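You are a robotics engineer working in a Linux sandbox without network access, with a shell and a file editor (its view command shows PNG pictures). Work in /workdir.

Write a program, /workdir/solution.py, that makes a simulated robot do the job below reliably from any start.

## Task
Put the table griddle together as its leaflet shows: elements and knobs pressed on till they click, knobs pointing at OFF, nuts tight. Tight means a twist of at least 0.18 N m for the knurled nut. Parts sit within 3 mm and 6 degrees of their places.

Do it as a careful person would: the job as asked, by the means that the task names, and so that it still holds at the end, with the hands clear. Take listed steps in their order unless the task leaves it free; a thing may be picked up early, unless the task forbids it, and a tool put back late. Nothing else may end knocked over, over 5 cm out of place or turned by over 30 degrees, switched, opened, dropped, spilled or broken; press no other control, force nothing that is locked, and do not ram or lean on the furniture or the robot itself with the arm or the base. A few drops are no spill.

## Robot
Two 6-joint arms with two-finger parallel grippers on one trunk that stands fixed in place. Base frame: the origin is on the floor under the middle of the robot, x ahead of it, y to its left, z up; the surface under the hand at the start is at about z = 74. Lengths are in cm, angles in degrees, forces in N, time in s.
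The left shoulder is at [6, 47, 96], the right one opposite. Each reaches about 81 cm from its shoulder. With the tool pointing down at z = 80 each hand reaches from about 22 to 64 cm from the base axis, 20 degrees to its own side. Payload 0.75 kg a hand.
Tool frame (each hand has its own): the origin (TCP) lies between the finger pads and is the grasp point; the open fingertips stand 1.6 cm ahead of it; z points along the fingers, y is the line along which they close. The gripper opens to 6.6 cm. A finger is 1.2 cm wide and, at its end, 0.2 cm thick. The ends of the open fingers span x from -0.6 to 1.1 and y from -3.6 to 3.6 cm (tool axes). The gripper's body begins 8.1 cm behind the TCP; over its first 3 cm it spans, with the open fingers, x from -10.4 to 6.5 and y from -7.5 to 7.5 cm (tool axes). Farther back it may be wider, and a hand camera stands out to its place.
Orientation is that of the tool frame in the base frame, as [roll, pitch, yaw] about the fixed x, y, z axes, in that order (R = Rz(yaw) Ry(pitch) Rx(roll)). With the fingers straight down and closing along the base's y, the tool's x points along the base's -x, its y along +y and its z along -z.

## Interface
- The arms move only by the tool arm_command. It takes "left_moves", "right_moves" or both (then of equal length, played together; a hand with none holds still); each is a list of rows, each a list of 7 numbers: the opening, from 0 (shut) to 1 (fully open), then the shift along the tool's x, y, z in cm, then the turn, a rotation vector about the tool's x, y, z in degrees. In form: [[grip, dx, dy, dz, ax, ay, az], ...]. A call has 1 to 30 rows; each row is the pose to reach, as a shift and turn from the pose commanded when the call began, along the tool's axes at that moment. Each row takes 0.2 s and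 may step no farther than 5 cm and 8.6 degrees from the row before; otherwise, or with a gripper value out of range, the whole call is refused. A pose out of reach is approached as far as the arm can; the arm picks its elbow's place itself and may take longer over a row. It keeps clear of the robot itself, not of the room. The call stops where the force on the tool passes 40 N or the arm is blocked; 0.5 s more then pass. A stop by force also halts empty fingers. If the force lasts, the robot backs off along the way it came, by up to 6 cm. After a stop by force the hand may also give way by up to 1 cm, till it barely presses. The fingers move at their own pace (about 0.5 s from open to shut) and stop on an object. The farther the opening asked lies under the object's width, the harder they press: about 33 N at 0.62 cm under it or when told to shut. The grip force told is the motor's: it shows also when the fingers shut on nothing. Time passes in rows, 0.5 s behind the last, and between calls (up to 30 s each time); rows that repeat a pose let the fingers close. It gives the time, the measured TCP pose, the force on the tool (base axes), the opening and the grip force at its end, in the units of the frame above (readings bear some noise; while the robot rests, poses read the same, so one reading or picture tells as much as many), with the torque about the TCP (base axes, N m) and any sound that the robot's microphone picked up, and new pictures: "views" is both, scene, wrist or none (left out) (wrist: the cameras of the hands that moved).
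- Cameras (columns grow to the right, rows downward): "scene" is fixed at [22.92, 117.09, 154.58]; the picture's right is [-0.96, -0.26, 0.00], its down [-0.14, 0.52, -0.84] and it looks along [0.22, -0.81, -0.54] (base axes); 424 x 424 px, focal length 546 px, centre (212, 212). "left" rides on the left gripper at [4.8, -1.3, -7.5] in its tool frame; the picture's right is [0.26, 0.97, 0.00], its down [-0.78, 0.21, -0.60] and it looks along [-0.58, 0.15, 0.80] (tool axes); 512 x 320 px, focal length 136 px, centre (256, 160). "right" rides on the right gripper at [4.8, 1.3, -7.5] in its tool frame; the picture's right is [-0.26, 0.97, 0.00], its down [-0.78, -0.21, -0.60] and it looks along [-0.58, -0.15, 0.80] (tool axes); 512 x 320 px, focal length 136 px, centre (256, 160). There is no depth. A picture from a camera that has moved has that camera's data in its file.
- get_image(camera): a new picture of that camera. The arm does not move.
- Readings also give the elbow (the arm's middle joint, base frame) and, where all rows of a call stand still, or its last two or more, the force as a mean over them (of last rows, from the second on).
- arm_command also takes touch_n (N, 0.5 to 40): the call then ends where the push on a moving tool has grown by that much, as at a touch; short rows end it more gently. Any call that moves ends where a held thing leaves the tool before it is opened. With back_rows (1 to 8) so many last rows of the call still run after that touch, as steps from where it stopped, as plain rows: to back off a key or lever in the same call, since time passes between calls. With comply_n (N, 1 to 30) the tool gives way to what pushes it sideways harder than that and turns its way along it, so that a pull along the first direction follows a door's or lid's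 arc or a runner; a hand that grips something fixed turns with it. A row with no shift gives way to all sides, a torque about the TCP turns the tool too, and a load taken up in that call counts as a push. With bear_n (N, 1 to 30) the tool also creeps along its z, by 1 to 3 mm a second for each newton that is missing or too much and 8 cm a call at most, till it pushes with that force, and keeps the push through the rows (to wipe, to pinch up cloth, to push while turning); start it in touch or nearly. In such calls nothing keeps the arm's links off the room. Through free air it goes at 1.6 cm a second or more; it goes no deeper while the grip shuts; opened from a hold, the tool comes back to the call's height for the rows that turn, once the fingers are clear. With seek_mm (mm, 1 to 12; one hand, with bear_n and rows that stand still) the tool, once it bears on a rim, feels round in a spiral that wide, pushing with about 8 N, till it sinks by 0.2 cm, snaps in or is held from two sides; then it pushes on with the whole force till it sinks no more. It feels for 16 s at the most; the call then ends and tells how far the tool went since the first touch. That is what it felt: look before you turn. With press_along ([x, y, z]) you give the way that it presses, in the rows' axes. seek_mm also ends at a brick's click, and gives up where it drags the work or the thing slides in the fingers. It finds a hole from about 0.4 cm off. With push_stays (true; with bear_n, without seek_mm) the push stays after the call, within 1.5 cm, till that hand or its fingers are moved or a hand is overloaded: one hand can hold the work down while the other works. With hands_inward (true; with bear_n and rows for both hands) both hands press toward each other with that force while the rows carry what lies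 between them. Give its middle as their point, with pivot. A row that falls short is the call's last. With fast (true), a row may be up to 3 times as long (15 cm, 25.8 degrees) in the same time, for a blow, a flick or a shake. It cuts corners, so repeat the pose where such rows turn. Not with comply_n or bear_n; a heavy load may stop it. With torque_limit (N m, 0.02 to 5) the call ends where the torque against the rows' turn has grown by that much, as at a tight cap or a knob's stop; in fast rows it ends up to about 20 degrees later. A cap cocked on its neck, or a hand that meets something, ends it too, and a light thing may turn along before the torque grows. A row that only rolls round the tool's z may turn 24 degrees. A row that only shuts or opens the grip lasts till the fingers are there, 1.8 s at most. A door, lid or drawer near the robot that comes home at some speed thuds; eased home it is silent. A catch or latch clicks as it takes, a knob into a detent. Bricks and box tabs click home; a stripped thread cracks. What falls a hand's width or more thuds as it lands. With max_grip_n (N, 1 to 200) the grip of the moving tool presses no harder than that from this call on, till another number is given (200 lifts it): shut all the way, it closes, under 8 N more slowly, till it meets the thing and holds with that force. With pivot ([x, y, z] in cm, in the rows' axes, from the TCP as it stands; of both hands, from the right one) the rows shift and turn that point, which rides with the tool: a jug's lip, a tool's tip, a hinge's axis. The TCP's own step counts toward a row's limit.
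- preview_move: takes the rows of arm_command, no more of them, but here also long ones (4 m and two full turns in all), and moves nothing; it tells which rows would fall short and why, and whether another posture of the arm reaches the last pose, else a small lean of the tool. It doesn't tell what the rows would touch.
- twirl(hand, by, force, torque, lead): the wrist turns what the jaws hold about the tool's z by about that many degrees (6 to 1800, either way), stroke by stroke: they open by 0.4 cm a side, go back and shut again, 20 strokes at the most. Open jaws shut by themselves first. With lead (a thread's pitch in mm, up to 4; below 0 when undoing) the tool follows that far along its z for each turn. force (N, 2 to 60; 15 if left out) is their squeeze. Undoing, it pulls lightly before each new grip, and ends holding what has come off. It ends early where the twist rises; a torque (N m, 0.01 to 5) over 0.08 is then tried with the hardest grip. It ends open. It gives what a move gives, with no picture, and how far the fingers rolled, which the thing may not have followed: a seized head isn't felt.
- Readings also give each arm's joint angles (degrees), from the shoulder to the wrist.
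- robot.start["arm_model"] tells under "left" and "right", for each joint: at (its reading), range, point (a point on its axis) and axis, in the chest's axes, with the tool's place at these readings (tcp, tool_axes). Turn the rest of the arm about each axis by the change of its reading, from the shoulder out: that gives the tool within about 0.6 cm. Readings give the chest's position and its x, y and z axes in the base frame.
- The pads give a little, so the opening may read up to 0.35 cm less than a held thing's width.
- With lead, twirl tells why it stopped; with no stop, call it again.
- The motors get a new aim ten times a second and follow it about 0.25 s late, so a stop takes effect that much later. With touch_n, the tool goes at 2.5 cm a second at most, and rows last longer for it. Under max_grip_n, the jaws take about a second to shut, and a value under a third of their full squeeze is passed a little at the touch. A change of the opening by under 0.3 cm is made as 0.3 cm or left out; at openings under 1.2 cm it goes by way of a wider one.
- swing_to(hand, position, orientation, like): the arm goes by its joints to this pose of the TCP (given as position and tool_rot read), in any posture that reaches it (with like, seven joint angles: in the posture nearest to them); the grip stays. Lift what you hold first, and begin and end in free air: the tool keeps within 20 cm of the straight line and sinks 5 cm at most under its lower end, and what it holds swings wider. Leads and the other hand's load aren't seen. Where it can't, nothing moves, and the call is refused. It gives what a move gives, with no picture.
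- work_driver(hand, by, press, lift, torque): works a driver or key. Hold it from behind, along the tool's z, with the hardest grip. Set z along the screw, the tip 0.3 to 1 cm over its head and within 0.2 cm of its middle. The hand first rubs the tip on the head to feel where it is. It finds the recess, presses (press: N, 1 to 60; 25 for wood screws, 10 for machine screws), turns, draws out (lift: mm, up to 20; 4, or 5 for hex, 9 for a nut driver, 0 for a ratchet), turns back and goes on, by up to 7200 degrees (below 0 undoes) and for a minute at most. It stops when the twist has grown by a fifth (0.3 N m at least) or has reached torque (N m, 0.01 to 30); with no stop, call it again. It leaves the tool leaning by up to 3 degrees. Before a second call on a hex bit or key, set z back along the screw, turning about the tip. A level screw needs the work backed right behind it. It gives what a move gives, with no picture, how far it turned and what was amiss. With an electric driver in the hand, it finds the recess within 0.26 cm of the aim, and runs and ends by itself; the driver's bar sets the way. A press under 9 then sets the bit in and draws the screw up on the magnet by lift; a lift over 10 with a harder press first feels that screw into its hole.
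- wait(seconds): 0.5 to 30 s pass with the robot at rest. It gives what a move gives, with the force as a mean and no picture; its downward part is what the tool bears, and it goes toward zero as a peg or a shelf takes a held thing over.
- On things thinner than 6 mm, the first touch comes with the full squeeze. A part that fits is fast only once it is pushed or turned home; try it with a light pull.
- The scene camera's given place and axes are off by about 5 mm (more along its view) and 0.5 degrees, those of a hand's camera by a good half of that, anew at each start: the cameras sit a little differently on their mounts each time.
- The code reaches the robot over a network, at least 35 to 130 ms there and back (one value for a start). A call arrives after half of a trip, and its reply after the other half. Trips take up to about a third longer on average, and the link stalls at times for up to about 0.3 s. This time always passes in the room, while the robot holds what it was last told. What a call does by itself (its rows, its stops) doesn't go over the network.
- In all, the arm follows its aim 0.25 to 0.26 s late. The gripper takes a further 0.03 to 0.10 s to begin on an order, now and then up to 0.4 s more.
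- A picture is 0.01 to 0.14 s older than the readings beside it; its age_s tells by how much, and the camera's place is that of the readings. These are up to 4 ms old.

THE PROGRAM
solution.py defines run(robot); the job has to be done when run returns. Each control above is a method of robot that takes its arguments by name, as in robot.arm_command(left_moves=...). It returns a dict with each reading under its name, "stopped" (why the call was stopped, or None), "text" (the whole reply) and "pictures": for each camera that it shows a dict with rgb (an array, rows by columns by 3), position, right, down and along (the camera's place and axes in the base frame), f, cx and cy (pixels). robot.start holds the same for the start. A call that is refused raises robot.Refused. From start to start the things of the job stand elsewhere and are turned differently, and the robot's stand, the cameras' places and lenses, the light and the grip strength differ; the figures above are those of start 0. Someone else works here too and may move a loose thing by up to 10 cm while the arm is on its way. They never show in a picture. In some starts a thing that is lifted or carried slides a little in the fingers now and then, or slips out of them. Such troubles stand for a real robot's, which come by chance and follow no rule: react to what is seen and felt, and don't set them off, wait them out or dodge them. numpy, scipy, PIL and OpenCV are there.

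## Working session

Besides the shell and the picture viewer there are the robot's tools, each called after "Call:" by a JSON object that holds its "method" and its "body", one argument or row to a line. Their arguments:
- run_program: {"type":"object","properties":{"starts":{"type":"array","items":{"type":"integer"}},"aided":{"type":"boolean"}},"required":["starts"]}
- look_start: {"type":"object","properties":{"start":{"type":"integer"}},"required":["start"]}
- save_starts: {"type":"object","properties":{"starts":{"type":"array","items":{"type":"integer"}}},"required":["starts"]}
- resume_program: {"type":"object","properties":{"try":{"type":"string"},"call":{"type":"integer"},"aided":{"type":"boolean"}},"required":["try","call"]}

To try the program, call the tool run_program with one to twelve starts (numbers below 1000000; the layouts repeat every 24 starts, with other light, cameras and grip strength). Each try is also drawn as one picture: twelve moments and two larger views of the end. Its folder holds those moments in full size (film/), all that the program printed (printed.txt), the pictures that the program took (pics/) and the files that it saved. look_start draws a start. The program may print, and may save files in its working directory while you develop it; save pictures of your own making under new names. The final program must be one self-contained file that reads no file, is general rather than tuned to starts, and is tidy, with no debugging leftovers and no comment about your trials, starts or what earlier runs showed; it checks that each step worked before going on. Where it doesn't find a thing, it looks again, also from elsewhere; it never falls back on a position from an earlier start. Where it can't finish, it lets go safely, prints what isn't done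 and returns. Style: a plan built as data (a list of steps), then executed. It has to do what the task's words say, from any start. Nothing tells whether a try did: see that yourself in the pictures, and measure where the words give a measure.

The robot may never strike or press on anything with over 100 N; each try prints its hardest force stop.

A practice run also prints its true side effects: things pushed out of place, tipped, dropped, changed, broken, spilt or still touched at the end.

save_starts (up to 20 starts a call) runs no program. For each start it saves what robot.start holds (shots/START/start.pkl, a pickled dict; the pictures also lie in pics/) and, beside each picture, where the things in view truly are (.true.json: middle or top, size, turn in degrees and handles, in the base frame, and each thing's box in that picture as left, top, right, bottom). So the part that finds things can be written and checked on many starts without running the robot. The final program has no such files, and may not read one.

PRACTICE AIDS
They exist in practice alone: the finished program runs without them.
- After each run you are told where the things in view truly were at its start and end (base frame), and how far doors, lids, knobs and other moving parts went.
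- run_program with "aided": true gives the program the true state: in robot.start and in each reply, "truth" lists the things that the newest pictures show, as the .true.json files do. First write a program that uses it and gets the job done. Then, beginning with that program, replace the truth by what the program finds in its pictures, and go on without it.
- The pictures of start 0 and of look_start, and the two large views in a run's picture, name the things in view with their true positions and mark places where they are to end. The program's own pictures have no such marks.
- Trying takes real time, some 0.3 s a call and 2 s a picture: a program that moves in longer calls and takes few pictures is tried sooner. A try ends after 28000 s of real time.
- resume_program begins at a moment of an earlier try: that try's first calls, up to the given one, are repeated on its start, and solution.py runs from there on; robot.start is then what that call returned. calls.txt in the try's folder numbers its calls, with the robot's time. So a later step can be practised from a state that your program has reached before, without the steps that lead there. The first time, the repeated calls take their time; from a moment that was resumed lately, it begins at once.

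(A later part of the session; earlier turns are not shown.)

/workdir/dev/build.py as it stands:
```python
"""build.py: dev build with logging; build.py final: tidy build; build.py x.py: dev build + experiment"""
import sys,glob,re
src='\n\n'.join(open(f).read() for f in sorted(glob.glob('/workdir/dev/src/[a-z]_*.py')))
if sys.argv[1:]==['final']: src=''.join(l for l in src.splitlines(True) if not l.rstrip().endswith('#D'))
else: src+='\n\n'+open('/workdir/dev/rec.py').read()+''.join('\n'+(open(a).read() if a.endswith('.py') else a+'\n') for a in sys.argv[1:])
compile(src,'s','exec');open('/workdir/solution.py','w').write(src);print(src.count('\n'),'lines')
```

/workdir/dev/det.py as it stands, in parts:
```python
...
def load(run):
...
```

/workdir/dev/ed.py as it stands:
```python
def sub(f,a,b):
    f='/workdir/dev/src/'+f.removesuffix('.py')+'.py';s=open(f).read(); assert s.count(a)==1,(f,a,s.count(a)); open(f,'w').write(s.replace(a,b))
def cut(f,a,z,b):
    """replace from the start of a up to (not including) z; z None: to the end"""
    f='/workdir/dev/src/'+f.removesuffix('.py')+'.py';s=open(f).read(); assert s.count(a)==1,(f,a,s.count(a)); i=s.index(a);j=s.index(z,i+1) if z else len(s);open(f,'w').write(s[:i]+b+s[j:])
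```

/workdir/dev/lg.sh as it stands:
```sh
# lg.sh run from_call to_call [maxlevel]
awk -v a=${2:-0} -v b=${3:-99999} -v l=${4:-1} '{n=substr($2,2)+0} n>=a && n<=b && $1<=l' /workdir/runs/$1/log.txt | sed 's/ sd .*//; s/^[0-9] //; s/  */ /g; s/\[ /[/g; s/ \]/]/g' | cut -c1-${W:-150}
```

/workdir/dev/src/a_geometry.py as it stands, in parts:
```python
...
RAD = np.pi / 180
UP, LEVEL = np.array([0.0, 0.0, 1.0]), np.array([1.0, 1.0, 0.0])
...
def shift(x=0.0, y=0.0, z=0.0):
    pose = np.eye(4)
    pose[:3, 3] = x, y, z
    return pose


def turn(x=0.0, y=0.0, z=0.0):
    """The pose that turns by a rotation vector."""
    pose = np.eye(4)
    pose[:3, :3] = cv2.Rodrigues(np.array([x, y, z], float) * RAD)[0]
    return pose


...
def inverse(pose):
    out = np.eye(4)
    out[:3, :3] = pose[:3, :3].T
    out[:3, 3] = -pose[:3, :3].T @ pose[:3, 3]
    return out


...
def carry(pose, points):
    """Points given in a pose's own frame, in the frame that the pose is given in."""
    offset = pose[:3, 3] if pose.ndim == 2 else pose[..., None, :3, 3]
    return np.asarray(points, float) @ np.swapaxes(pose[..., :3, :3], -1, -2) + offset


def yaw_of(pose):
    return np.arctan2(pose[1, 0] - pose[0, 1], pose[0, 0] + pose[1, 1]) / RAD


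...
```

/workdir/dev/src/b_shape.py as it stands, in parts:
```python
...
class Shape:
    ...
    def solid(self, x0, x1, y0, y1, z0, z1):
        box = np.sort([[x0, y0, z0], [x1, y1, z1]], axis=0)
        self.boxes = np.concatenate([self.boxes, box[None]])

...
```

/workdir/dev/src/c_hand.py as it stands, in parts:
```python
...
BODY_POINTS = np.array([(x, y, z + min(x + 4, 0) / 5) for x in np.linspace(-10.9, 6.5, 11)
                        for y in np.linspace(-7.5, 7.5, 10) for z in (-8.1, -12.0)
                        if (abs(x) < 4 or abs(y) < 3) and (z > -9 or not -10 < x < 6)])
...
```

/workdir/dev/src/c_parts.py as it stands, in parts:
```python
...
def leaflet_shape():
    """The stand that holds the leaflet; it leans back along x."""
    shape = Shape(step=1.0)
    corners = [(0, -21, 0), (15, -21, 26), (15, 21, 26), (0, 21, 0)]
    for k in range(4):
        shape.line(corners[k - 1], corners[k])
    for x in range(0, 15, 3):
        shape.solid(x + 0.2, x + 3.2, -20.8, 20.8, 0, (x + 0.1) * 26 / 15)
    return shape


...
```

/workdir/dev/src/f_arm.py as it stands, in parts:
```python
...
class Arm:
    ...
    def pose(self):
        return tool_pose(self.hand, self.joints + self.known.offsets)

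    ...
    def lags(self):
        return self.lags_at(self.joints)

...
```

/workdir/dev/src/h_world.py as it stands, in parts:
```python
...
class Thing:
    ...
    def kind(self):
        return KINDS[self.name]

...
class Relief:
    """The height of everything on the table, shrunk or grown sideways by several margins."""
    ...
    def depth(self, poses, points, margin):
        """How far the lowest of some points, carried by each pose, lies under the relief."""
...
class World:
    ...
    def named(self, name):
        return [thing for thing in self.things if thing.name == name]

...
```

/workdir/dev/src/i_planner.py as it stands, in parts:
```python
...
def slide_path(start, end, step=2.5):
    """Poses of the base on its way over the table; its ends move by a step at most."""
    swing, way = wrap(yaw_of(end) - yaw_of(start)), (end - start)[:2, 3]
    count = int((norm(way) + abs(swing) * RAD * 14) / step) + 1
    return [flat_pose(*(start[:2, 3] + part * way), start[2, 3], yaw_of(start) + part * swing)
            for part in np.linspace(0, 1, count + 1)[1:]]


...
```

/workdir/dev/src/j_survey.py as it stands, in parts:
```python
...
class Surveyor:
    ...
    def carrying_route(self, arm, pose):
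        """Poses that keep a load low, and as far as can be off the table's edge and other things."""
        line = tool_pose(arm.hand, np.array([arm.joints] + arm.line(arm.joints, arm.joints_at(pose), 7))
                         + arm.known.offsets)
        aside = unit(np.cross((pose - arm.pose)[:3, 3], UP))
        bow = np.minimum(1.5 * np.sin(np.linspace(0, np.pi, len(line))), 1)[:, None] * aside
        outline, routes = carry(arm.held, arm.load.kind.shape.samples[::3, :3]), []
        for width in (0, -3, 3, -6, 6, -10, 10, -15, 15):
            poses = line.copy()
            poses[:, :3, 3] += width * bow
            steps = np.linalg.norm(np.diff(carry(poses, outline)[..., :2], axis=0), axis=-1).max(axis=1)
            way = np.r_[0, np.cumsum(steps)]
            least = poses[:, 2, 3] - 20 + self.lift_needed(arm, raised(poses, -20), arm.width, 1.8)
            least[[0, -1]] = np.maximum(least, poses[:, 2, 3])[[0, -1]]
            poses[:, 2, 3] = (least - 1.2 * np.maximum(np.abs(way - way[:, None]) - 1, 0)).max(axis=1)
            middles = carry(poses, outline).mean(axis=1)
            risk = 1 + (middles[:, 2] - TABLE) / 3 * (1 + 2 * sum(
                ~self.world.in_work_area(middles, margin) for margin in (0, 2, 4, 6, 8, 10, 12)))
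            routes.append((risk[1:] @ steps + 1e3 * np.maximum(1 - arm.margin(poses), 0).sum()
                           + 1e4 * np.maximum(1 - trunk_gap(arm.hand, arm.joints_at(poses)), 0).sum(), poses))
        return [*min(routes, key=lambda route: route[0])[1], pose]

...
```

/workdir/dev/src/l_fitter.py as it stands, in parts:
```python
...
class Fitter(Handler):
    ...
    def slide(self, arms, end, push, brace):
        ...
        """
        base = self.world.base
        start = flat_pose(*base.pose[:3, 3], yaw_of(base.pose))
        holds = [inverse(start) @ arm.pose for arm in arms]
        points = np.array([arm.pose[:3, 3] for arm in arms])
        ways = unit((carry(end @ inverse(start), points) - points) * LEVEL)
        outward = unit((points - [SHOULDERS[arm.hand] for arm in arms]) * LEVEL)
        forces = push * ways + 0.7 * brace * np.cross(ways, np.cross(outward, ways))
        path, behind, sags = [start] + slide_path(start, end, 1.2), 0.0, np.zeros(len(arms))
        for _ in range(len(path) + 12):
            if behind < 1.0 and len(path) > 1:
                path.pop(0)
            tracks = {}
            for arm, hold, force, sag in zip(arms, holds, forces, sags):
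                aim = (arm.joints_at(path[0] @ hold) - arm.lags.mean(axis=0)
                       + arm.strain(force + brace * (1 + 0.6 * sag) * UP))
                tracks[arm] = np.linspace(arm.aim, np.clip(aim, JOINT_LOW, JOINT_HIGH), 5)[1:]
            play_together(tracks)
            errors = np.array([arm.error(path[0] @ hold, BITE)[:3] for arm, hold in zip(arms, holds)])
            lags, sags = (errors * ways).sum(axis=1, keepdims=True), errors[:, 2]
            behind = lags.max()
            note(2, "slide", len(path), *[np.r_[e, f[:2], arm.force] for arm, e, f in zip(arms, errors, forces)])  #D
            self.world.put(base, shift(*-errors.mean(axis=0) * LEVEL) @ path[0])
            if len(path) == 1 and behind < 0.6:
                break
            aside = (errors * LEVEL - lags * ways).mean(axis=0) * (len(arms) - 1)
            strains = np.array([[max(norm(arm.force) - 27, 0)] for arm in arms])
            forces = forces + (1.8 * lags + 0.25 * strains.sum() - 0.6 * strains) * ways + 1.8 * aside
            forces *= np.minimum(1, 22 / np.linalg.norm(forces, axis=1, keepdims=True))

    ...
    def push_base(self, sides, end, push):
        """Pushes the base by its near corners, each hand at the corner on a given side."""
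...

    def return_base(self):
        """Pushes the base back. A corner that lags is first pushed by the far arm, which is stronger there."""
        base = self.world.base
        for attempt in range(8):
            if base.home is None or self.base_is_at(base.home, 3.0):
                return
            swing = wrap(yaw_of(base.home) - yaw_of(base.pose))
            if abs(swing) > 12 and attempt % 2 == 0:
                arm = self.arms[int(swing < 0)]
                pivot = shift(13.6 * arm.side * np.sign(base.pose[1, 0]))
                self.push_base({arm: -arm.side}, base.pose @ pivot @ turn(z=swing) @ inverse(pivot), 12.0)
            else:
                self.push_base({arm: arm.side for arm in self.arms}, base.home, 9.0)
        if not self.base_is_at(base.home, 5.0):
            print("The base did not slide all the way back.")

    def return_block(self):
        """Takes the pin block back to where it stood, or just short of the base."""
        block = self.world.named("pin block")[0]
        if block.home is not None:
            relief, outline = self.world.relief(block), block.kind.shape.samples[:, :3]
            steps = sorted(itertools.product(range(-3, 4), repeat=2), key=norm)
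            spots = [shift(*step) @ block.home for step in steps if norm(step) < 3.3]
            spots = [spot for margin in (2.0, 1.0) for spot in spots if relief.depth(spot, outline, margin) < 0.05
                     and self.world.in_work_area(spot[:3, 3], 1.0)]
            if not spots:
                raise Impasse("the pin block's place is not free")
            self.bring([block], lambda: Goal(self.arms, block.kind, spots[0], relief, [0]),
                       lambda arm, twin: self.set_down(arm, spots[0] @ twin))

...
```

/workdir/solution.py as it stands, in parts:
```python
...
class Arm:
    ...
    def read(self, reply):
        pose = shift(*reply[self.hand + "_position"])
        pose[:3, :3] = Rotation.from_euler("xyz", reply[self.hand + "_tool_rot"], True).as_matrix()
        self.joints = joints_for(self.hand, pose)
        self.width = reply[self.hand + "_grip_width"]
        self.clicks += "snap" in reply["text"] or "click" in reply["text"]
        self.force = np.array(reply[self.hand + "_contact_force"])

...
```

```bash
cd /workdir/dev; cat > e1.py <<'E'
from ed import *
sub('c_parts','''    """The stand that holds the leaflet; it leans back along x."""''','''    """The stand that holds the leaflet; it leans back along x. Its solids enclose it."""''')
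sub('c_parts','''    for x in range(0, 15, 3):
        shape.solid(x + 0.2, x + 3.2, -20.8, 20.8, 0, (x + 0.1) * 26 / 15)
''','''    for x in range(15):
        shape.solid(x - 0.5, 16, -21.3, 21.3, 0, (x + 1) * 26 / 15)
''')
sub('j_survey','''        outline, routes = carry(arm.held, arm.load.kind.shape.samples[::3, :3]), []
''','''        outline, routes = carry(arm.held, arm.load.kind.shape.samples[::3, :3]), []
        leaflet = Relief(self.world.named("leaflet"))
''')
sub('j_survey','''            routes.append((risk[1:]''','''            risk += 100 * sum(leaflet.depth(poses, np.vstack([outline, BODY_POINTS]), gap) > 0.5 for gap in (3, 6))
            routes.append((risk[1:]''')
sub('l_fitter','''        path, behind, sags = [start] + slide_path(start, end, 1.2), 0.0, np.zeros(len(arms))
        for _ in range(len(path) + 12):
            if behind < 1.0 and len(path) > 1:
                path.pop(0)
''','''        path, pace, sags = [start] + slide_path(start, end, 0.6), 2, np.zeros(len(arms))
        for _ in range(len(path) + 8):
            path = path[pace:] or path[-1:]
''')
sub('l_fitter','''            behind = lags.max()
''','')
sub('l_fitter','''len(path) == 1 and behind < 0.6:''','''len(path) == 1 and lags.max() < 0.6:''')
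sub('l_fitter','''            forces = forces + (1.8''','''            pace = 0 if lags.max() > 1.0 else 1 if strains.any() else 2
            forces = forces + (1.8''')
cut('l_fitter','    def return_base(','    def return_block(','''    def return_base(self):
        """Pushes the base back, steering it so that both hands share the load.

        A corner that lags is first pushed by the far arm, which is stronger there.
        """
        base = self.world.base
        facing = np.sign(base.pose[1, 0])
        for attempt in range(0 if base.home is None else 6):
            way = (base.home - base.pose)[:3, 3] * LEVEL
            now, then = (yaw_of(pose) - 90 * facing for pose in (base.pose, base.home))
            bearing = np.arctan2(way[1], way[0]) / RAD
            swing = then + np.clip(bearing - then, -24, 24) / 2 - now
            course = turn(z=np.clip(bearing, now + swing / 2 - 20, now + swing / 2 + 20))[:3, 0]
            if abs(swing) > 15 and abs(then - now) > 15 and attempt % 2 == 0:
                arm = self.arms[int(swing < 0)]
                pivot = shift(13.6 * arm.side * facing)
                self.push_base({arm: -arm.side}, base.pose @ pivot @ turn(z=swing) @ inverse(pivot), 12.0)
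            elif way @ course > 2.5:
                end = shift(*course * (way @ course)) @ base.pose @ turn(z=swing)
                self.push_base({arm: arm.side for arm in self.arms}, end, 9.0)

''')
E
python e1.py; python build.py; grep -n "def guesses" -A32 src/d_vision.py | grep -n "hides\|samples\|boxes"; for r in 032_start57 032_start60; do grep "base moved" ../runs/$r/log.txt; done;  W=200 sh lg.sh 032_start57 870 882 2 | grep slide; W=200 sh lg.sh 032_start60 935 949 2 | grep slide
```

```text
2710 lines
3:322-        radius = np.linalg.norm(carry(posture, shape.samples[:, :3])[:, :2], axis=1).max()
0 [247 403s] base moved [38.04 -4.38 74.1 ] -70.12
0 [868 1666s] base moved [38.13 -4.2  74.04] -71.0
0 [887 1708s] base moved [38.94 -3.88 74.06] -70.91
0 [901 1736s] base moved [39.88 -2.73 74.11] -77.35
0 [933 1794s] base moved [52.68 -0.99 73.63] -93.04
0 [285 457s] base moved [36.96 -2.84 74.08] -75.42
0 [934 1746s] base moved [36.83 -3.02 74.04] -75.81
0 [954 1787s] base moved [38.65 -2.08 73.9 ] -76.38
0 [992 1875s] base moved [38.45 -2.51 74.02] -77.33
0 [1025 1935s] base moved [51.   -0.27 73.99] -94.89
[878 1691s] slide 17 [0.6 0.48 0.01 9.65 0.11 -12.9 0.7 -0.1] [-0.05 -0.16 -0.31 7.24 5.39 -16.3 -13.2 0.9]
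[879 1692s] slide 16 [1.01 0.83 -0.2 10.86 0.71 -15.3 -2. -2.7] [-0.17 -0.22 -0.52 7.03 5.37 -14.9 -15.3 5.2]
[880 1694s] slide 16 [0.85 0.82 -0.32 12.85 1.81 -18.3 -0.2 -0.2] [-0.2 -0.28 -0.53 6.54 5.38 -16.1 -12.7 4.2]
[944 1771s] slide 16 [0.63 0.51 -0.14 9.64 -0.43 -13.6 1.6 -1.4] [0.01 -0.24 -0.32 7.45 5.2 -16.6 -12.2 4.5]
[945 1772s] slide 15 [1.19 0.91 -0.27 10.94 0.07 -16.1 -0.6 -3.5] [0.2 -0.19 -0.44 7.3 5.19 -17.5 -12.9 1.]
[946 1774s] slide 15 [0.94 0.89 -0.37 13.34 1.09 -17.9 -0.7 -2.8] [0.07 -0.32 -0.5 7.42 5.47 -16.8 -11.6 -0.5]
[947 1775s] slide 15 [0.63 0.85 -0.46 15.31 1.97 -20. -1. 3.1] [-0.08 -0.53 -0.54 7.25 5.61 -14.7 -10.3 4.3]
```

```bash
cd /workdir/dev; ls; cat pt.sh; wc -l src/*.py ../solution.py
```

```text
ba0.py
base0.py
basefit.py
bf0.pkl
bf1.pkl
bf2.pkl
bf2.py
bf3.py
build.py
cams0.pkl
cams1.pkl
checks.py
data.py
det.py
det2.py
det3.py
det4.py
det_24.pkl
det_6.pkl
e.py
e1.py
ed.py
err1.py
err2.py
film.py
fing.pkl
fing.py
fing2.pkl
fing2.py
fr1.py
fr2.py
fr3.py
gba.py
kin0.py
lag.npy
lagfit.py
lg.sh
lib.py
mkworlds.py
o1
o2
parts2.py
parts_ba.py
path.py
pba.py
pecks.py
plantest.py
pt.sh
rack_ba.py
rec.py
refit.py
show.py
src
src_bak1
t.py
t1.py
t2.py
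t3.py
t4.py
t5.py
t9.py
t_a.py
tr.sh
w
where.py
x_block.py
x_body.py
x_dith.py
x_fix.py
x_nut.py
x_s.py
x_servo.py
x_stair.py
x_survey.py
(timeout 1500 python plantest.py ${A:-24 1 2 3 4 5 6 7 16 42 43 44 45} > o1 2>&1 & timeout 1500 python plantest.py ${B:-11 8 9 10 12 13 14 15 17 46 47 48 49} > o2 2>&1; wait; cat o1 o2 | sed -E 's/ [a-z]+:[lr](0|6|12|18|24)(->\([^)]*\))?( |$)/ /g; s/ [a-z]+:[lr](0|6|12|18|24)(->\([^)]*\))?( |$)/ /g;s/ [a-z]+:[lr](0|6|12|18|24)(->\([^)]*\))?( |$)/ /g;s/ [a-z]+:[lr](0|6|12|18|24)(->\([^)]*\))?( |$)/ /g' | uniq -c | cut -c6-330)
   104 src/a_geometry.py
   110 src/b_shape.py
    67 src/c_hand.py
   159 src/c_parts.py
   329 src/d_vision.py
   111 src/e_kinematics.py
   263 src/f_arm.py
   123 src/g_kinds.py
   182 src/h_world.py
   207 src/i_planner.py
   224 src/j_survey.py
   235 src/k_skills.py
   468 src/l_fitter.py
    54 src/m_plan.py
  2710 ../solution.py
  5346 total
```

```bash
cd /workdir/dev; A="11 24 13" B="17 48 1" timeout 550 sh pt.sh
```

```text
 1 11 (58,6,-88) cpu 35 picks 33 BASE2(44,4,-110) BASE2(39,-9,-90) flat:l36 side:l36s14->(41,-15^) knurl:l30->(46,15) knurl:l36->(39,-10^) greas:r30s-14->(40,-16^) BASE2(61,2,-76) 
 1 24 (55,4,-94) cpu 30 picks 30 BASE2(47,-3,-60) heati:r30 BASE2(39,-9,-90) flat:l36 side:l42s-14->(42,-15^) knurl:l42->(42,-11^) BASE2(57,-1,-82) 
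 1 13 (54,0,-91) cpu 25 picks 28 BASE2(38,-4,-75) side:l36s-14->(41,-11^) knurl:l36->(41,-8^) BASE2(54,0,-83) 
 1 17 (51,9,-86) cpu 36 picks 33 BASE2(37,6,-105) ceram:r36s-42->(49,-7) BASE2(39,6,-60) heati:r42 BASE2(34,-6,-90) side:l36s55->(36,-11^) BASE2(54,4,-74) 
 1 48 (55,4,-94) cpu 30 picks 30 BASE2(47,-3,-60) heati:r30 BASE2(39,-9,-90) flat:l36 side:l42s-14->(42,-15^) knurl:l42->(42,-11^) BASE2(57,-1,-82) 
 1 1 (53,1,92) cpu 26 picks 27 BASE2(38,-4,115) short:r0 knob:l42 BASE2(53,1,101) 
```

```bash
cd /workdir/dev; cat src/l_fitter.py
```

```text
NUT_TORQUE, NUT_LEAD = 0.28, 1.0
SEATED = spread(0.07, 0.07, 0.05, 0.5, 0.5, 0.8)


class Fitter(Handler):
    """Slides the base, and fits the parts to it."""

    def goal(self, name, seat, base_pose=None):
        base = self.world.base if base_pose is None else Thing("base", base_pose)
        return Goal(self.arms, KINDS[name], base.pose @ seat, Relief([base] + self.world.fitted))

    def best_hold(self, arm, bites, poses):
        """The grip on the base that suits an arm best at all of some poses."""
        grips = Kind(None, bites=bites, lean=42).grips()
        costs = grip_costs(arm, poses, grips).sum(axis=0) + [grip.cost for grip in grips]
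        tools = self.world.base.pose @ np.array([grip.pose for grip in grips])
        costs[self.world.relief().depth(tools, BODY_POINTS, 1.0) > -0.5] = np.inf
        note(2, "hold", arm.hand, costs.min(), carry(grips[costs.argmin()].pose, BITE), 180 - tilt_of(grips[costs.argmin()].pose))  #D
        return grips[costs.argmin()] if np.isfinite(costs.min()) else None

    def lay_hands(self, grips):
        """Brings the open hands to their grips on the base."""
        base = self.world.base
        for arm in self.arms:
            self.park(arm)
        for arm, grip in grips.items():
            arm.opening = grip.opening
        play_together({arm: arm.track(*self.route(arm, raised(base.pose @ grip.pose, 5), OPEN))
                       for arm, grip in grips.items()})
        for arm, grip in grips.items():
            self.measure(arm.picture(), base, ROUGH)
            arm.approach(raised(base.pose @ grip.pose, 3))
            arm.approach(base.pose @ grip.pose, clear=2.5)

    def slide(self, arms, end, push, brace):
        """Slides the base. Each hand pushes harder the farther it stays behind.

        Brace is the force with which a hand also presses upward, and away from its shoulder.
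        """
        base = self.world.base
        start = flat_pose(*base.pose[:3, 3], yaw_of(base.pose))
        holds = [inverse(start) @ arm.pose for arm in arms]
        points = np.array([arm.pose[:3, 3] for arm in arms])
        ways = unit((carry(end @ inverse(start), points) - points) * LEVEL)
        outward = unit((points - [SHOULDERS[arm.hand] for arm in arms]) * LEVEL)
        forces = push * ways + 0.7 * brace * np.cross(ways, np.cross(outward, ways))
        path, pace, sags = [start] + slide_path(start, end, 0.6), 2, np.zeros(len(arms))
        for _ in range(len(path) + 8):
            path = path[pace:] or path[-1:]
            tracks = {}
            for arm, hold, force, sag in zip(arms, holds, forces, sags):
                aim = (arm.joints_at(path[0] @ hold) - arm.lags.mean(axis=0)
                       + arm.strain(force + brace * (1 + 0.6 * sag) * UP))
                tracks[arm] = np.linspace(arm.aim, np.clip(aim, JOINT_LOW, JOINT_HIGH), 5)[1:]
            play_together(tracks)
            errors = np.array([arm.error(path[0] @ hold, BITE)[:3] for arm, hold in zip(arms, holds)])
            lags, sags = (errors * ways).sum(axis=1, keepdims=True), errors[:, 2]
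            note(2, "slide", len(path), *[np.r_[e, f[:2], arm.force] for arm, e, f in zip(arms, errors, forces)])  #D
            self.world.put(base, shift(*-errors.mean(axis=0) * LEVEL) @ path[0])
            if len(path) == 1 and lags.max() < 0.6:
                break
            aside = (errors * LEVEL - lags * ways).mean(axis=0) * (len(arms) - 1)
            strains = np.array([[max(norm(arm.force) - 27, 0)] for arm in arms])
            pace = 0 if lags.max() > 1.0 else 1 if strains.any() else 2
            forces = forces + (1.8 * lags + 0.25 * strains.sum() - 0.6 * strains) * ways + 1.8 * aside
            forces *= np.minimum(1, 22 / np.linalg.norm(forces, axis=1, keepdims=True))

    def leave_base(self, arms):
        """Takes the hands off the base and looks where it stands."""
        play_together({arm: np.linspace(arm.aim, arm.joints - arm.lags.mean(axis=0), 4)[1:] for arm in arms})
        for arm in arms:
            arm.opening = arm.width + 1.2
        play_together({arm: [arm.aim] * 2 for arm in arms})
        play_together({arm: arm.track(raised(arm.pose, 5), speed=6) for arm in arms})
        picture = arms[0].picture()
        for arm in arms:
            self.park(arm)
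        if not self.shows(picture, self.world.base, ROUGH * 2):
            self.find_again(self.world.base)
        note(0, "base moved", self.world.base.pose[:3, 3], yaw_of(self.world.base.pose))  #D

    def holds_toward(self, bites, end):
        """The grips at some bites on the base that take it farthest toward a pose, and how far."""
        start = self.world.base.pose
        for farthest in slide_path(start, end, 1.0)[::-1]:
            grips = {arm: self.best_hold(arm, bites[arm], [start, farthest]) for arm in bites}
            if all(grips.values()):
                return grips, farthest
        return {}, start

    def move_base(self, bites, end, take_hold, push, brace):
        """Lays hands on the base, and slides it as far toward a pose as they reach."""
        grips, farthest = self.holds_toward(bites, end)
        if not grips:
            return
        try:
            self.lay_hands(grips)
            take_hold()
            self.slide(list(bites), farthest, push, brace)
        except Trouble as trouble:
            print("Trying again:", trouble)
            note(0, "TROUBLE", trouble)  #D
        self.leave_base(list(bites))

    def base_is_at(self, pose, tolerance):
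        error = to_twist(inverse(pose) @ self.world.base.pose)
        return norm(error[:2]) + abs(error[5]) * RAD * 10 < tolerance

    def clear_lane(self, end, then, seats):
        """Moves aside what lies in the base's way to a pose, keeping a later pose free too."""
        world = self.world
        ghosts = [Thing("base", pose) for pose in slide_path(world.base.pose, end) + [then]]
        ranks = {thing: sum(other.pose[1, 3] < thing.pose[1, 3] for other in world.loose(thing.name))
                 for thing in world.things}

        def next_in_the_way():
            options = []
            for thing in in_the_way(world, end):
                own = [seat.pose for seat in seats if seat.name == thing.name]
                own.sort(key=lambda pose: (end @ pose)[1, 3])
                if thing.name == "pin block":
                    goal = Goal(self.arms, thing.kind, thing.pose if thing.home is None else thing.home, Relief([]))
                elif own and thing.kind.fixing != "slot":
                    goal = self.goal(thing.name, own[ranks[thing]], end)
                else:
                    raise Impasse(f"the {thing.name} is in the base's way")
                options.append((thing, choose_hop(self.arms, world, thing, goal, ghosts)))
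                if options[-1][1].cost < HOP_COST + 6:
                    break
            note(1, "clear", [(t.name, round(float(c.cost), 1)) for t, c in options])  #D
            thing, choice = min(options, key=lambda option: option[1].cost, default=(None, None))
            if thing and not choice.arm:
                raise Impasse(f"the {thing.name} can't be moved out of the base's way")
            return thing, choice

        for _ in range(len(world.things)):
            if not in_the_way(world, end):
                self.review(end[:3, 3])
            if not in_the_way(world, end):
                return
            self.persist(lambda thing, choice: not thing or self.hop(thing, choice), next_in_the_way)
        raise Impasse("the base's way does not get clear")

    def draw_to(self, end, then, seats):
        """Clears a lane, and draws the base to a pose by its side walls."""
        base = self.world.base
        wall = 13.35 * np.sign(base.pose[1, 0])

        def take_hold():
            for arm in self.arms:
                arm.grip(0)
                if abs(arm.width - 1.5) > 0.5:
                    raise Trouble("the fingers missed the base's wall")

        if not np.allclose(end, base.pose):
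            self.clear_lane(end, then, seats)
            if base.home is None:
                base.home = base.pose
        for _ in range(5):
            if self.base_is_at(end, 1.6):
                return
            self.move_base({arm: [(wall * arm.side, y, 4.75, 90, 1.5, 0) for y in (-1.2, 0.3, 4.2)]
                            for arm in self.arms}, end, take_hold, 6.5, 0.0)
        raise Impasse("the base did not slide to its place")

    def work_pose(self, stages):
        """Where the base has to stand for the first stage, as a rehearsal shows, and where for the last."""
        self.world.settle()
        for end, then in itertools.islice(work_poses(self.arms, self.world, stages), 2 + 2 * len(stages)):
            with suppress(Impasse):
                Rehearsal(self).go_through(end, then, stages)
                return end, then
        raise Impasse("there is no place for the base at which the arms reach all of it")

    def draw_base(self, stages):
        self.draw_to(*self.work_pose(stages), sum(stages, []))

    def push_base(self, sides, end, push):
        """Pushes the base by its near corners, each hand at the corner on a given side."""
        base = self.world.base
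        facing = np.sign(base.pose[1, 0])

        def take_hold():
            play_together({arm: arm.track(shift(*base.pose[:3, :3] @ (side, 1, 0) * -0.6 * facing) @ arm.pose, speed=2)
                           for arm, side in sides.items()})

        self.move_base({arm: [(14.4 * side * facing, 10.15 * facing, 3.8, 45 * side, 1.7, 0)]
                        for arm, side in sides.items()}, end, take_hold, push, 5.0)

    def return_base(self):
        """Pushes the base back, steering it so that both hands share the load.

        A corner that lags is first pushed by the far arm, which is stronger there.
        """
        base = self.world.base
        facing = np.sign(base.pose[1, 0])
        for attempt in range(0 if base.home is None else 6):
            way = (base.home - base.pose)[:3, 3] * LEVEL
            now, then = (yaw_of(pose) - 90 * facing for pose in (base.pose, base.home))
            bearing = np.arctan2(way[1], way[0]) / RAD
            swing = then + np.clip(bearing - then, -24, 24) / 2 - now
            course = turn(z=np.clip(bearing, now + swing / 2 - 20, now + swing / 2 + 20))[:3, 0]
            if abs(swing) > 15 and abs(then - now) > 15 and attempt % 2 == 0:
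                arm = self.arms[int(swing < 0)]
                pivot = shift(13.6 * arm.side * facing)
                self.push_base({arm: -arm.side}, base.pose @ pivot @ turn(z=swing) @ inverse(pivot), 12.0)
            elif way @ course > 2.5:
                end = shift(*course * (way @ course)) @ base.pose @ turn(z=swing)
                self.push_base({arm: arm.side for arm in self.arms}, end, 9.0)

    def return_block(self):
        """Takes the pin block back to where it stood, or just short of the base."""
        block = self.world.named("pin block")[0]
        if block.home is not None:
            relief, outline = self.world.relief(block), block.kind.shape.samples[:, :3]
            steps = sorted(itertools.product(range(-3, 4), repeat=2), key=norm)
            spots = [shift(*step) @ block.home for step in steps if norm(step) < 3.3]
            spots = [spot for margin in (2.0, 1.0) for spot in spots if relief.depth(spot, outline, margin) < 0.05
                     and self.world.in_work_area(spot[:3, 3], 1.0)]
            if not spots:
                raise Impasse("the pin block's place is not free")
            self.bring([block], lambda: Goal(self.arms, block.kind, spots[0], relief, [0]),
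                       lambda arm, twin: self.set_down(arm, spots[0] @ twin))

    def line_up(self, arm, seat, doubt):
        """Looks at the base and the load; returns the tool's pose with the load on its seat."""
        picture = arm.picture()
        self.measure_load(arm, picture)
        self.measure(picture, self.world.base, doubt)
        goal = self.world.base.pose @ seat @ inverse(arm.held)
        if arm.margin(goal) < -1:
            raise Trouble(f"the {arm.load.name} is held so that its seat is out of reach")
        return goal

    def feel_in(self, arm, seat):
        """Sets the load on its seat's mouth again and again, in a spiral, until it goes in."""
        kind, drift = arm.load.kind, np.zeros(3)
        height = max(kind.entry, DECK - seat[2, 3]) + 2
        self.travel(arm, raised(self.world.base.pose @ seat, height) @ inverse(arm.held))
        goal = self.line_up(arm, seat, ROUGH * 0.5)
        for attempt in range(20):
            point = arm.held[:3, 3]
            if attempt % 5 == 0:
                arm.approach(raised(goal, kind.entry + 0.5), point, 0.3)
                goal = self.line_up(arm, seat, FINE)
            radius = 0.9 * kind.play * np.sqrt(attempt)
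            offset = radius * np.array([np.cos(2.4 * attempt), np.sin(2.4 * attempt), 0])
            arm.approach(shift(*(offset + drift)) @ raised(goal, kind.entry), point, 0.3, 0.95)
            error = -arm.error(goal, point)
            enough = min(max(kind.bed - 0.02 * attempt, 0.33 - 0.006 * attempt),
                         kind.entry - kind.drop(inverse(arm.held)) - 0.1)
            note(1, "peck", attempt, "offset", offset[:2], "at", error, "sunk", kind.entry - error[2], "of", enough)  #D
            if arm.clicks or kind.entry - error[2] > enough and norm(error[:2]) < 0.22 + radius:
                return goal
            drift += 0.4 * (offset - error[:3]) * LEVEL
        raise Trouble(f"the {arm.load.name} did not go in")

    def slot_in(self, arm, seat):
        """Lowers a sheet corner first, weaving to find the groove, and slides it to the groove's end.

        Where it misses the groove, the rim turns it level; then the other corner has its turn.
        """
        entry, half = arm.load.kind.entry, arm.load.kind.shape.samples[:, 0].max()
        self.travel(arm, raised(self.world.base.pose @ seat, entry + 2) @ inverse(arm.held))
        goal = self.line_up(arm, seat, ROUGH * 0.5)
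        along, across, _ = (self.world.base.pose @ seat)[:3, :3].T
        pivot = shift(*carry(goal, BITE))
        tilted = {end: pivot @ turn(*end * across / half / RAD) @ inverse(pivot) @ goal for end in (-1, 1)}
        first = max(tilted, key=lambda end: arm.margin(tilted[end]))
        for attempt in range(8):
            end, pose = (-first, goal) if attempt % 2 else (first, tilted[first])
            dip = 1 - end * carry(inverse(arm.held), BITE)[0] / half
            lead, weave = end * along * (1 + 0.12 * attempt), across * (0.3 + 0.04 * attempt) * (-1) ** (attempt // 2)
            arm.approach(shift(*-lead) @ raised(pose, entry + dip), clear=0.5, beyond=0.15)
            arm.play(arm.aims_for([
                arm.joints + arm.steps(arm.held[:3, 3], weave * np.sin(8 * part) * min(2 - 1.4 * part, 1) - part * UP)
                for part in np.linspace(0, dip + 0.25, 31)[1:]]))
            note(1, "weave", attempt, -arm.error(goal, BITE)[:3] @ np.c_[along * end, across, UP], arm.force)  #D
            arm.move(*(shift(*part * lead) @ raised(pose, entry - 0.35) for part in (-0.8, 1.2)), speed=1.2)
            note(1, "slid", attempt, -arm.error(goal, BITE)[:3] @ np.c_[along * end, across, UP], arm.force)  #D
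            arm.move(shift(*0.6 * lead) @ raised(pose, entry - 0.9), raised(pose, -0.25), speed=1.2)
            note(1, "slot", attempt, -arm.error(goal, BITE)[:3] @ np.c_[along * end, across, UP], arm.force)  #D
            if -arm.error(goal, BITE)[2] < 0.35 + 0.08 * attempt:
                arm.bear(6)
                arm.sway(2)
                note(1, "slot end", -arm.error(goal, BITE)[:3] @ np.c_[along * end, across, UP], arm.force)  #D
                arm.held = inverse(arm.pose) @ self.world.base.pose @ seat
                return
        raise Trouble(f"the {arm.load.name} did not go in")

    def sink(self, arm, goal):
        """Lowers the load from its seat's mouth to the bottom, and sways it so that it settles."""
        point, drop = arm.held[:3, 3], arm.load.kind.drop(inverse(arm.held))
        left = max(-arm.error(goal, point)[2] - drop, 0)
        arm.ramp(arm.steps(point, -(left + 0.1) * UP), 2 + int(left / 0.25))
        if arm.load.kind.snug:
            steps = arm.strain(arm.load.pose[:3, :3] @ arm.load.kind.snug)
            arm.ramp(steps, 3)
            arm.sway(3)
            note(1, "snug", -arm.error(goal, point), arm.force)  #D
            arm.ramp(-steps, 2)
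        for force in (3, 3.5, 5):
            if force > 3:
                arm.bear(3 + force)
            arm.sway(force)
            left = -arm.error(goal, point)[2] - drop
            note(1, "sink", force, -arm.error(goal, point), "drop", drop, arm.force)  #D
            if left < 0.2:
                return
        if left > 0.45:
            raise Trouble(f"the {arm.load.name} sticks above its seat")

    def press(self, arm, goal, forces=(10, 16, 21, 25)):
        """Presses straight down, harder and harder until it clicks."""
        with suppress(Trouble):
            for force in forces:
                if not arm.clicks:
                    arm.bear(force)
                    note(1, "press", force, -arm.error(goal, BITE)[:3], arm.force)  #D

    def pat(self, arm, thing, seat):
        """Presses a part home with the fingertips: until it clicks, or swaying until it lies flat."""
        base, grips = self.world.base, Kind(None, bites=thing.kind.pats).grips()
        costs = grip_costs(arm, [base.pose @ seat], grips)[0] + [
            grip.cost + norm(to_twist(inverse(arm.pose) @ thing.pose @ grip.pose)[3:]) / 200 for grip in grips]
        grip = grips[costs.argmin()]
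        self.travel(arm, raised(base.pose @ seat @ grip.pose, 3), grip.width)
        self.measure(arm.picture(), base, FINE * 4)
        goal = base.pose @ seat @ grip.pose
        arm.approach(raised(goal, 0.4), clear=0.5, beyond=0.6)
        if thing.kind.fixing == "click":
            self.press(arm, goal, (12, 20, 25, 29, 32, 35))
        else:
            for force in (2.5, 3.5, 5, 6, 7):
                arm.bear(3 + force)
                arm.sway(force)
                note(1, "pat", force, -arm.error(goal, BITE), arm.force)  #D
                if -arm.error(goal, BITE)[2] < 0.05 * force:
                    break
        self.let_go(arm, 0)
        if thing.kind.fixing == "click" and not arm.clicks:
            raise Trouble(f"the {thing.name} did not click")

    def wind_back(self, arm, hold, roll):
        """Opens the fingers around the nut, and rolls the wrist back for a stroke."""
        base = self.world.base
        arm.grip(4.0)
        if norm(arm.error(base.pose @ hold, UP)[:3] * (1, 1, 1.4)) > 0.43 or not arm.aim_known:
            self.let_go(arm, 0)
            arm.fix_aim()
            arm.move(raised(base.pose @ hold, 2.5))
            self.measure(arm.picture(), base, ROUGH * 0.5)
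            arm.arrive(base.pose @ hold, 1.5)
            arm.relax()
        arm.ramp(ROLL * (roll - arm.aim[5]), 14)

    def spin(self, arm, hold):
        """Runs the nut down by one long stroke in a light grip; returns whether it ran freely."""
        self.wind_back(arm, hold, -155)
        arm.grip(2.2)
        with suppress(Trouble):
            arm.ramp(ROLL * 310, 20, torque_limit=NUT_TORQUE / 2)
        note(1, "spin", -arm.error(self.world.base.pose @ hold, UP)[:3], arm.width, arm.joints[5], (arm.aim - arm.joints)[5])  #D
        return arm.aim_known

    def tighten(self, arm, hold):
        """Turns the nut in a hard grip; returns whether it took the full twist and hardly moved."""
        self.wind_back(arm, hold, -60)
        reply = self.robot.twirl(hand=arm.hand, by=90, force=60, torque=NUT_TORQUE, lead=NUT_LEAD)
        arm.read(reply)
        arm.lose_aim()
        arm.opening = arm.width
        note(1, "twirl", -arm.error(self.world.base.pose @ hold, UP)[:3], arm.width, reply["fingers rolled"], reply["stopped"])  #D
        return "torque" in (reply["stopped"] or "") and reply["fingers rolled"] < 45

    def screw(self, arm, goal):
        """Spins the nut down and tightens it, with the fingertips well above the base's wall."""
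        hold = inverse(self.world.base.pose) @ raised(goal, 0.18)
        arm.relax()
        arm.load.pose, arm.load = arm.pose @ arm.held, None
        for stroke in range(16):
            with suppress(Trouble):
                if (not self.spin(arm, hold) and stroke > 3 or stroke > 7) and self.tighten(arm, hold):
                    return
        raise Impasse("the nut does not get tight")

    def check(self, arm, thing, seat):
        """Looks whether a part that was let go sits on its seat; in doubt, from more sides."""
        base, kind, gains = self.world.base, thing.kind, []
        points = kind.shape.samples[:, :3] * (1 if kind.period else UP)
        arm.grip(OPEN)
        for roll in (None, 0, 80, -80):
            picture = arm.picture() if roll is None else self.view(arm, thing.middle, 15, roll)
            if picture is None or not self.shows(picture, base, FINE * 9):
                continue
            if not roll or not gains:
                offset, doubt, gains = np.eye(4), ASTRAY, []
            seated = self.world.fit(picture, thing, SEATED, base.pose @ seat)
            astray = self.world.fit(picture, thing, doubt, base.pose @ seat @ offset)
            offset, doubt = inverse(base.pose @ seat) @ picture.pose @ astray.pose, astray.covariance + SEATED
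            thing.pose = base.pose @ seat @ offset
            gains.append(astray.quality - seated.quality)
            gap = np.linalg.norm((carry(offset, points) - points) * (1, 1, 0.6), axis=1).max()
            near = gap < kind.leeway + 0.08 * min(thing.refits, 2)
            middle = points.mean(axis=0)  #D
            note(0, "CHECK", thing.name, "seated", seated.quality, "astray", astray.quality, "share", seated.share, carry(offset, middle) - middle, to_twist(offset)[3:], near)  #D
            keep("fit", n=picture.n, name=thing.name, pose=astray.pose)  #D
            if seated.quality > kind.sure - 0.12 and (near or np.mean(gains) < 0.03):
                thing.pose, thing.seat = base.pose @ seat, seat
                return
        thing.refits += 1
        raise (Trouble if kind.fixing in ("lay", "slot") else Impasse)(f"the {thing.name} does not sit right")

    def fit(self, name, seat):
        """Fits one more part of a kind."""
        def finish(arm, twin):
            thing = arm.load
            if thing.kind.fixing == "slot":
                self.slot_in(arm, seat @ twin)
            else:
                fasten = {"lay": self.sink, "click": self.press, "screw": self.screw}[thing.kind.fixing]
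                fasten(arm, self.feel_in(arm, seat @ twin))
            self.let_go(arm, 0.6)
            if thing.kind.pats and not arm.clicks:
                self.pat(arm, thing, seat @ twin)
            self.check(arm, thing, seat @ twin)
        self.bring(self.world.loose(name), lambda: self.goal(name, seat), finish)


class Rehearsal(Fitter):
    """Goes through steps on a copy of the world without moving, to see whether they can be done."""

    def __init__(self, fitter):
        self.arms, self.world = fitter.arms, deepcopy(fitter.world)

    def go_through(self, end, then, stages):
        _quiet.append(1)  #D
        try:  #D
            self._go(end, then, stages)  #D
        except Impasse as impasse:  #D
            _quiet.pop(); note(0, "REHEARSAL fails:", impasse); raise  #D
        _quiet.pop()  #D
    def _go(self, end, then, stages):  #D
        self.draw_to(end, then, sum(stages, []))
        for seat in stages[0]:
            self.fit(seat.name, seat.pose)
        if stages[1:]:
            self.work_pose(stages[1:])

    def review(self, point):
        """Nothing has been moved in a rehearsal."""

    def move_base(self, bites, end, *_):
        self.world.put(self.world.base, self.holds_toward(bites, end)[1])

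    def hop(self, thing, choice):
        thing.home, thing.pose = thing.pose, choice.spot
        return True

    def fit(self, name, seat):
        goal = self.goal(name, seat)
        for _ in range(4):
            thing, choice = self.choose(self.world.loose(name), goal)
            if choice.spot is None:
                thing.pose, thing.seat = self.world.base.pose @ seat, seat
                return
            self.hop(thing, choice)
        raise Impasse(f"the {name} does not get to its seat")
```

```bash
cd /workdir/dev; python build.py && python -c "
import ast;ast.parse(open('/workdir/solution.py').read())"; W=200 sh lg.sh 032_start57 845 875 2 | head -50
```

```text
2710 lines
[845 1618s] measure base q 0.85 share 0.1 surprise 0.43 [0.01 0.01 0.15 0.08 -0.13 -0.03]
[845 1618s] CHECK knob seated 0.76 astray 0.78 share 1.0 [-0.01 0.07 -0.03] [-0.37 -0.24 -0.01] True
[845 1618s] == step 23 cpu 97.56
[845 1618s] hold right inf [-14.4 -10.15 4.64] 42.0
[845 1618s] hold right inf [-14.4 -10.15 4.64] 42.0
[845 1618s] hold right inf [-14.4 -10.15 4.64] 42.0
[845 1618s] hold right 4.39 [-14.4 -10.15 4.57] 24.0
[848 1627s] measure base q 0.9 share 0.03 surprise 0.86 [0.01 0.07 0.1 0.28 -0.06 -0.2]
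[852 1637s] slide 6 [-0.45 -0.93 -1.19 9.08 8.16 -9.4 -11.8 -1.4]
[853 1639s] slide 5 [-2.28 -1.04 -1.88 7.75 7.35 -6. -7.3 3.4]
[854 1640s] slide 4 [-1.31 -0.77 -1.52 3.92 5.01 -4.8 -6.6 4.6]
[855 1642s] slide 3 [-0.33 -0.63 -1.17 1.58 3.58 -5.2 -7.7 1.7]
[856 1643s] slide 2 [0.11 -0.75 -1.26 0.65 3.01 -5. -9.1 0.5]
[857 1644s] slide 1 [0.88 -0.8 -1.28 0.19 2.74 -6.5 -10.7 2.]
[862 1653s] measure base q 0.33 share 0.06 surprise 1.97 [0.92 0.99 -0.09 -0.06 0.4 7.45]
[863 1653s] base 0.82 [38.85 -5.12 73.82] -70.66
[868 1666s] measure base q 0.6 share 0.04 surprise 2.14 [-0.71 0.04 -0.15 0.95 1.36 -1.53]
[868 1666s] measure base q 0.78 share 0.18 surprise 0.72 [-0.38 -0.43 0.04 -0.38 -0.12 1.19]
[868 1666s] base moved [38.13 -4.2 74.04] -71.0
[868 1666s] hold left 0.18 [-14.4 -10.15 4.41] 6.0
[868 1666s] hold right 0.03 [14.4 -10.15 4.35] 0.0
[871 1673s] measure base q 0.86 share 0.03 surprise 0.51 [0.01 0.04 0.01 -0.12 -0.16 -0.1]
[874 1680s] measure base q 0.84 share 0.04 surprise 0.85 [0.14 -0.17 -0.06 -0.28 -0.03 0.04]
```

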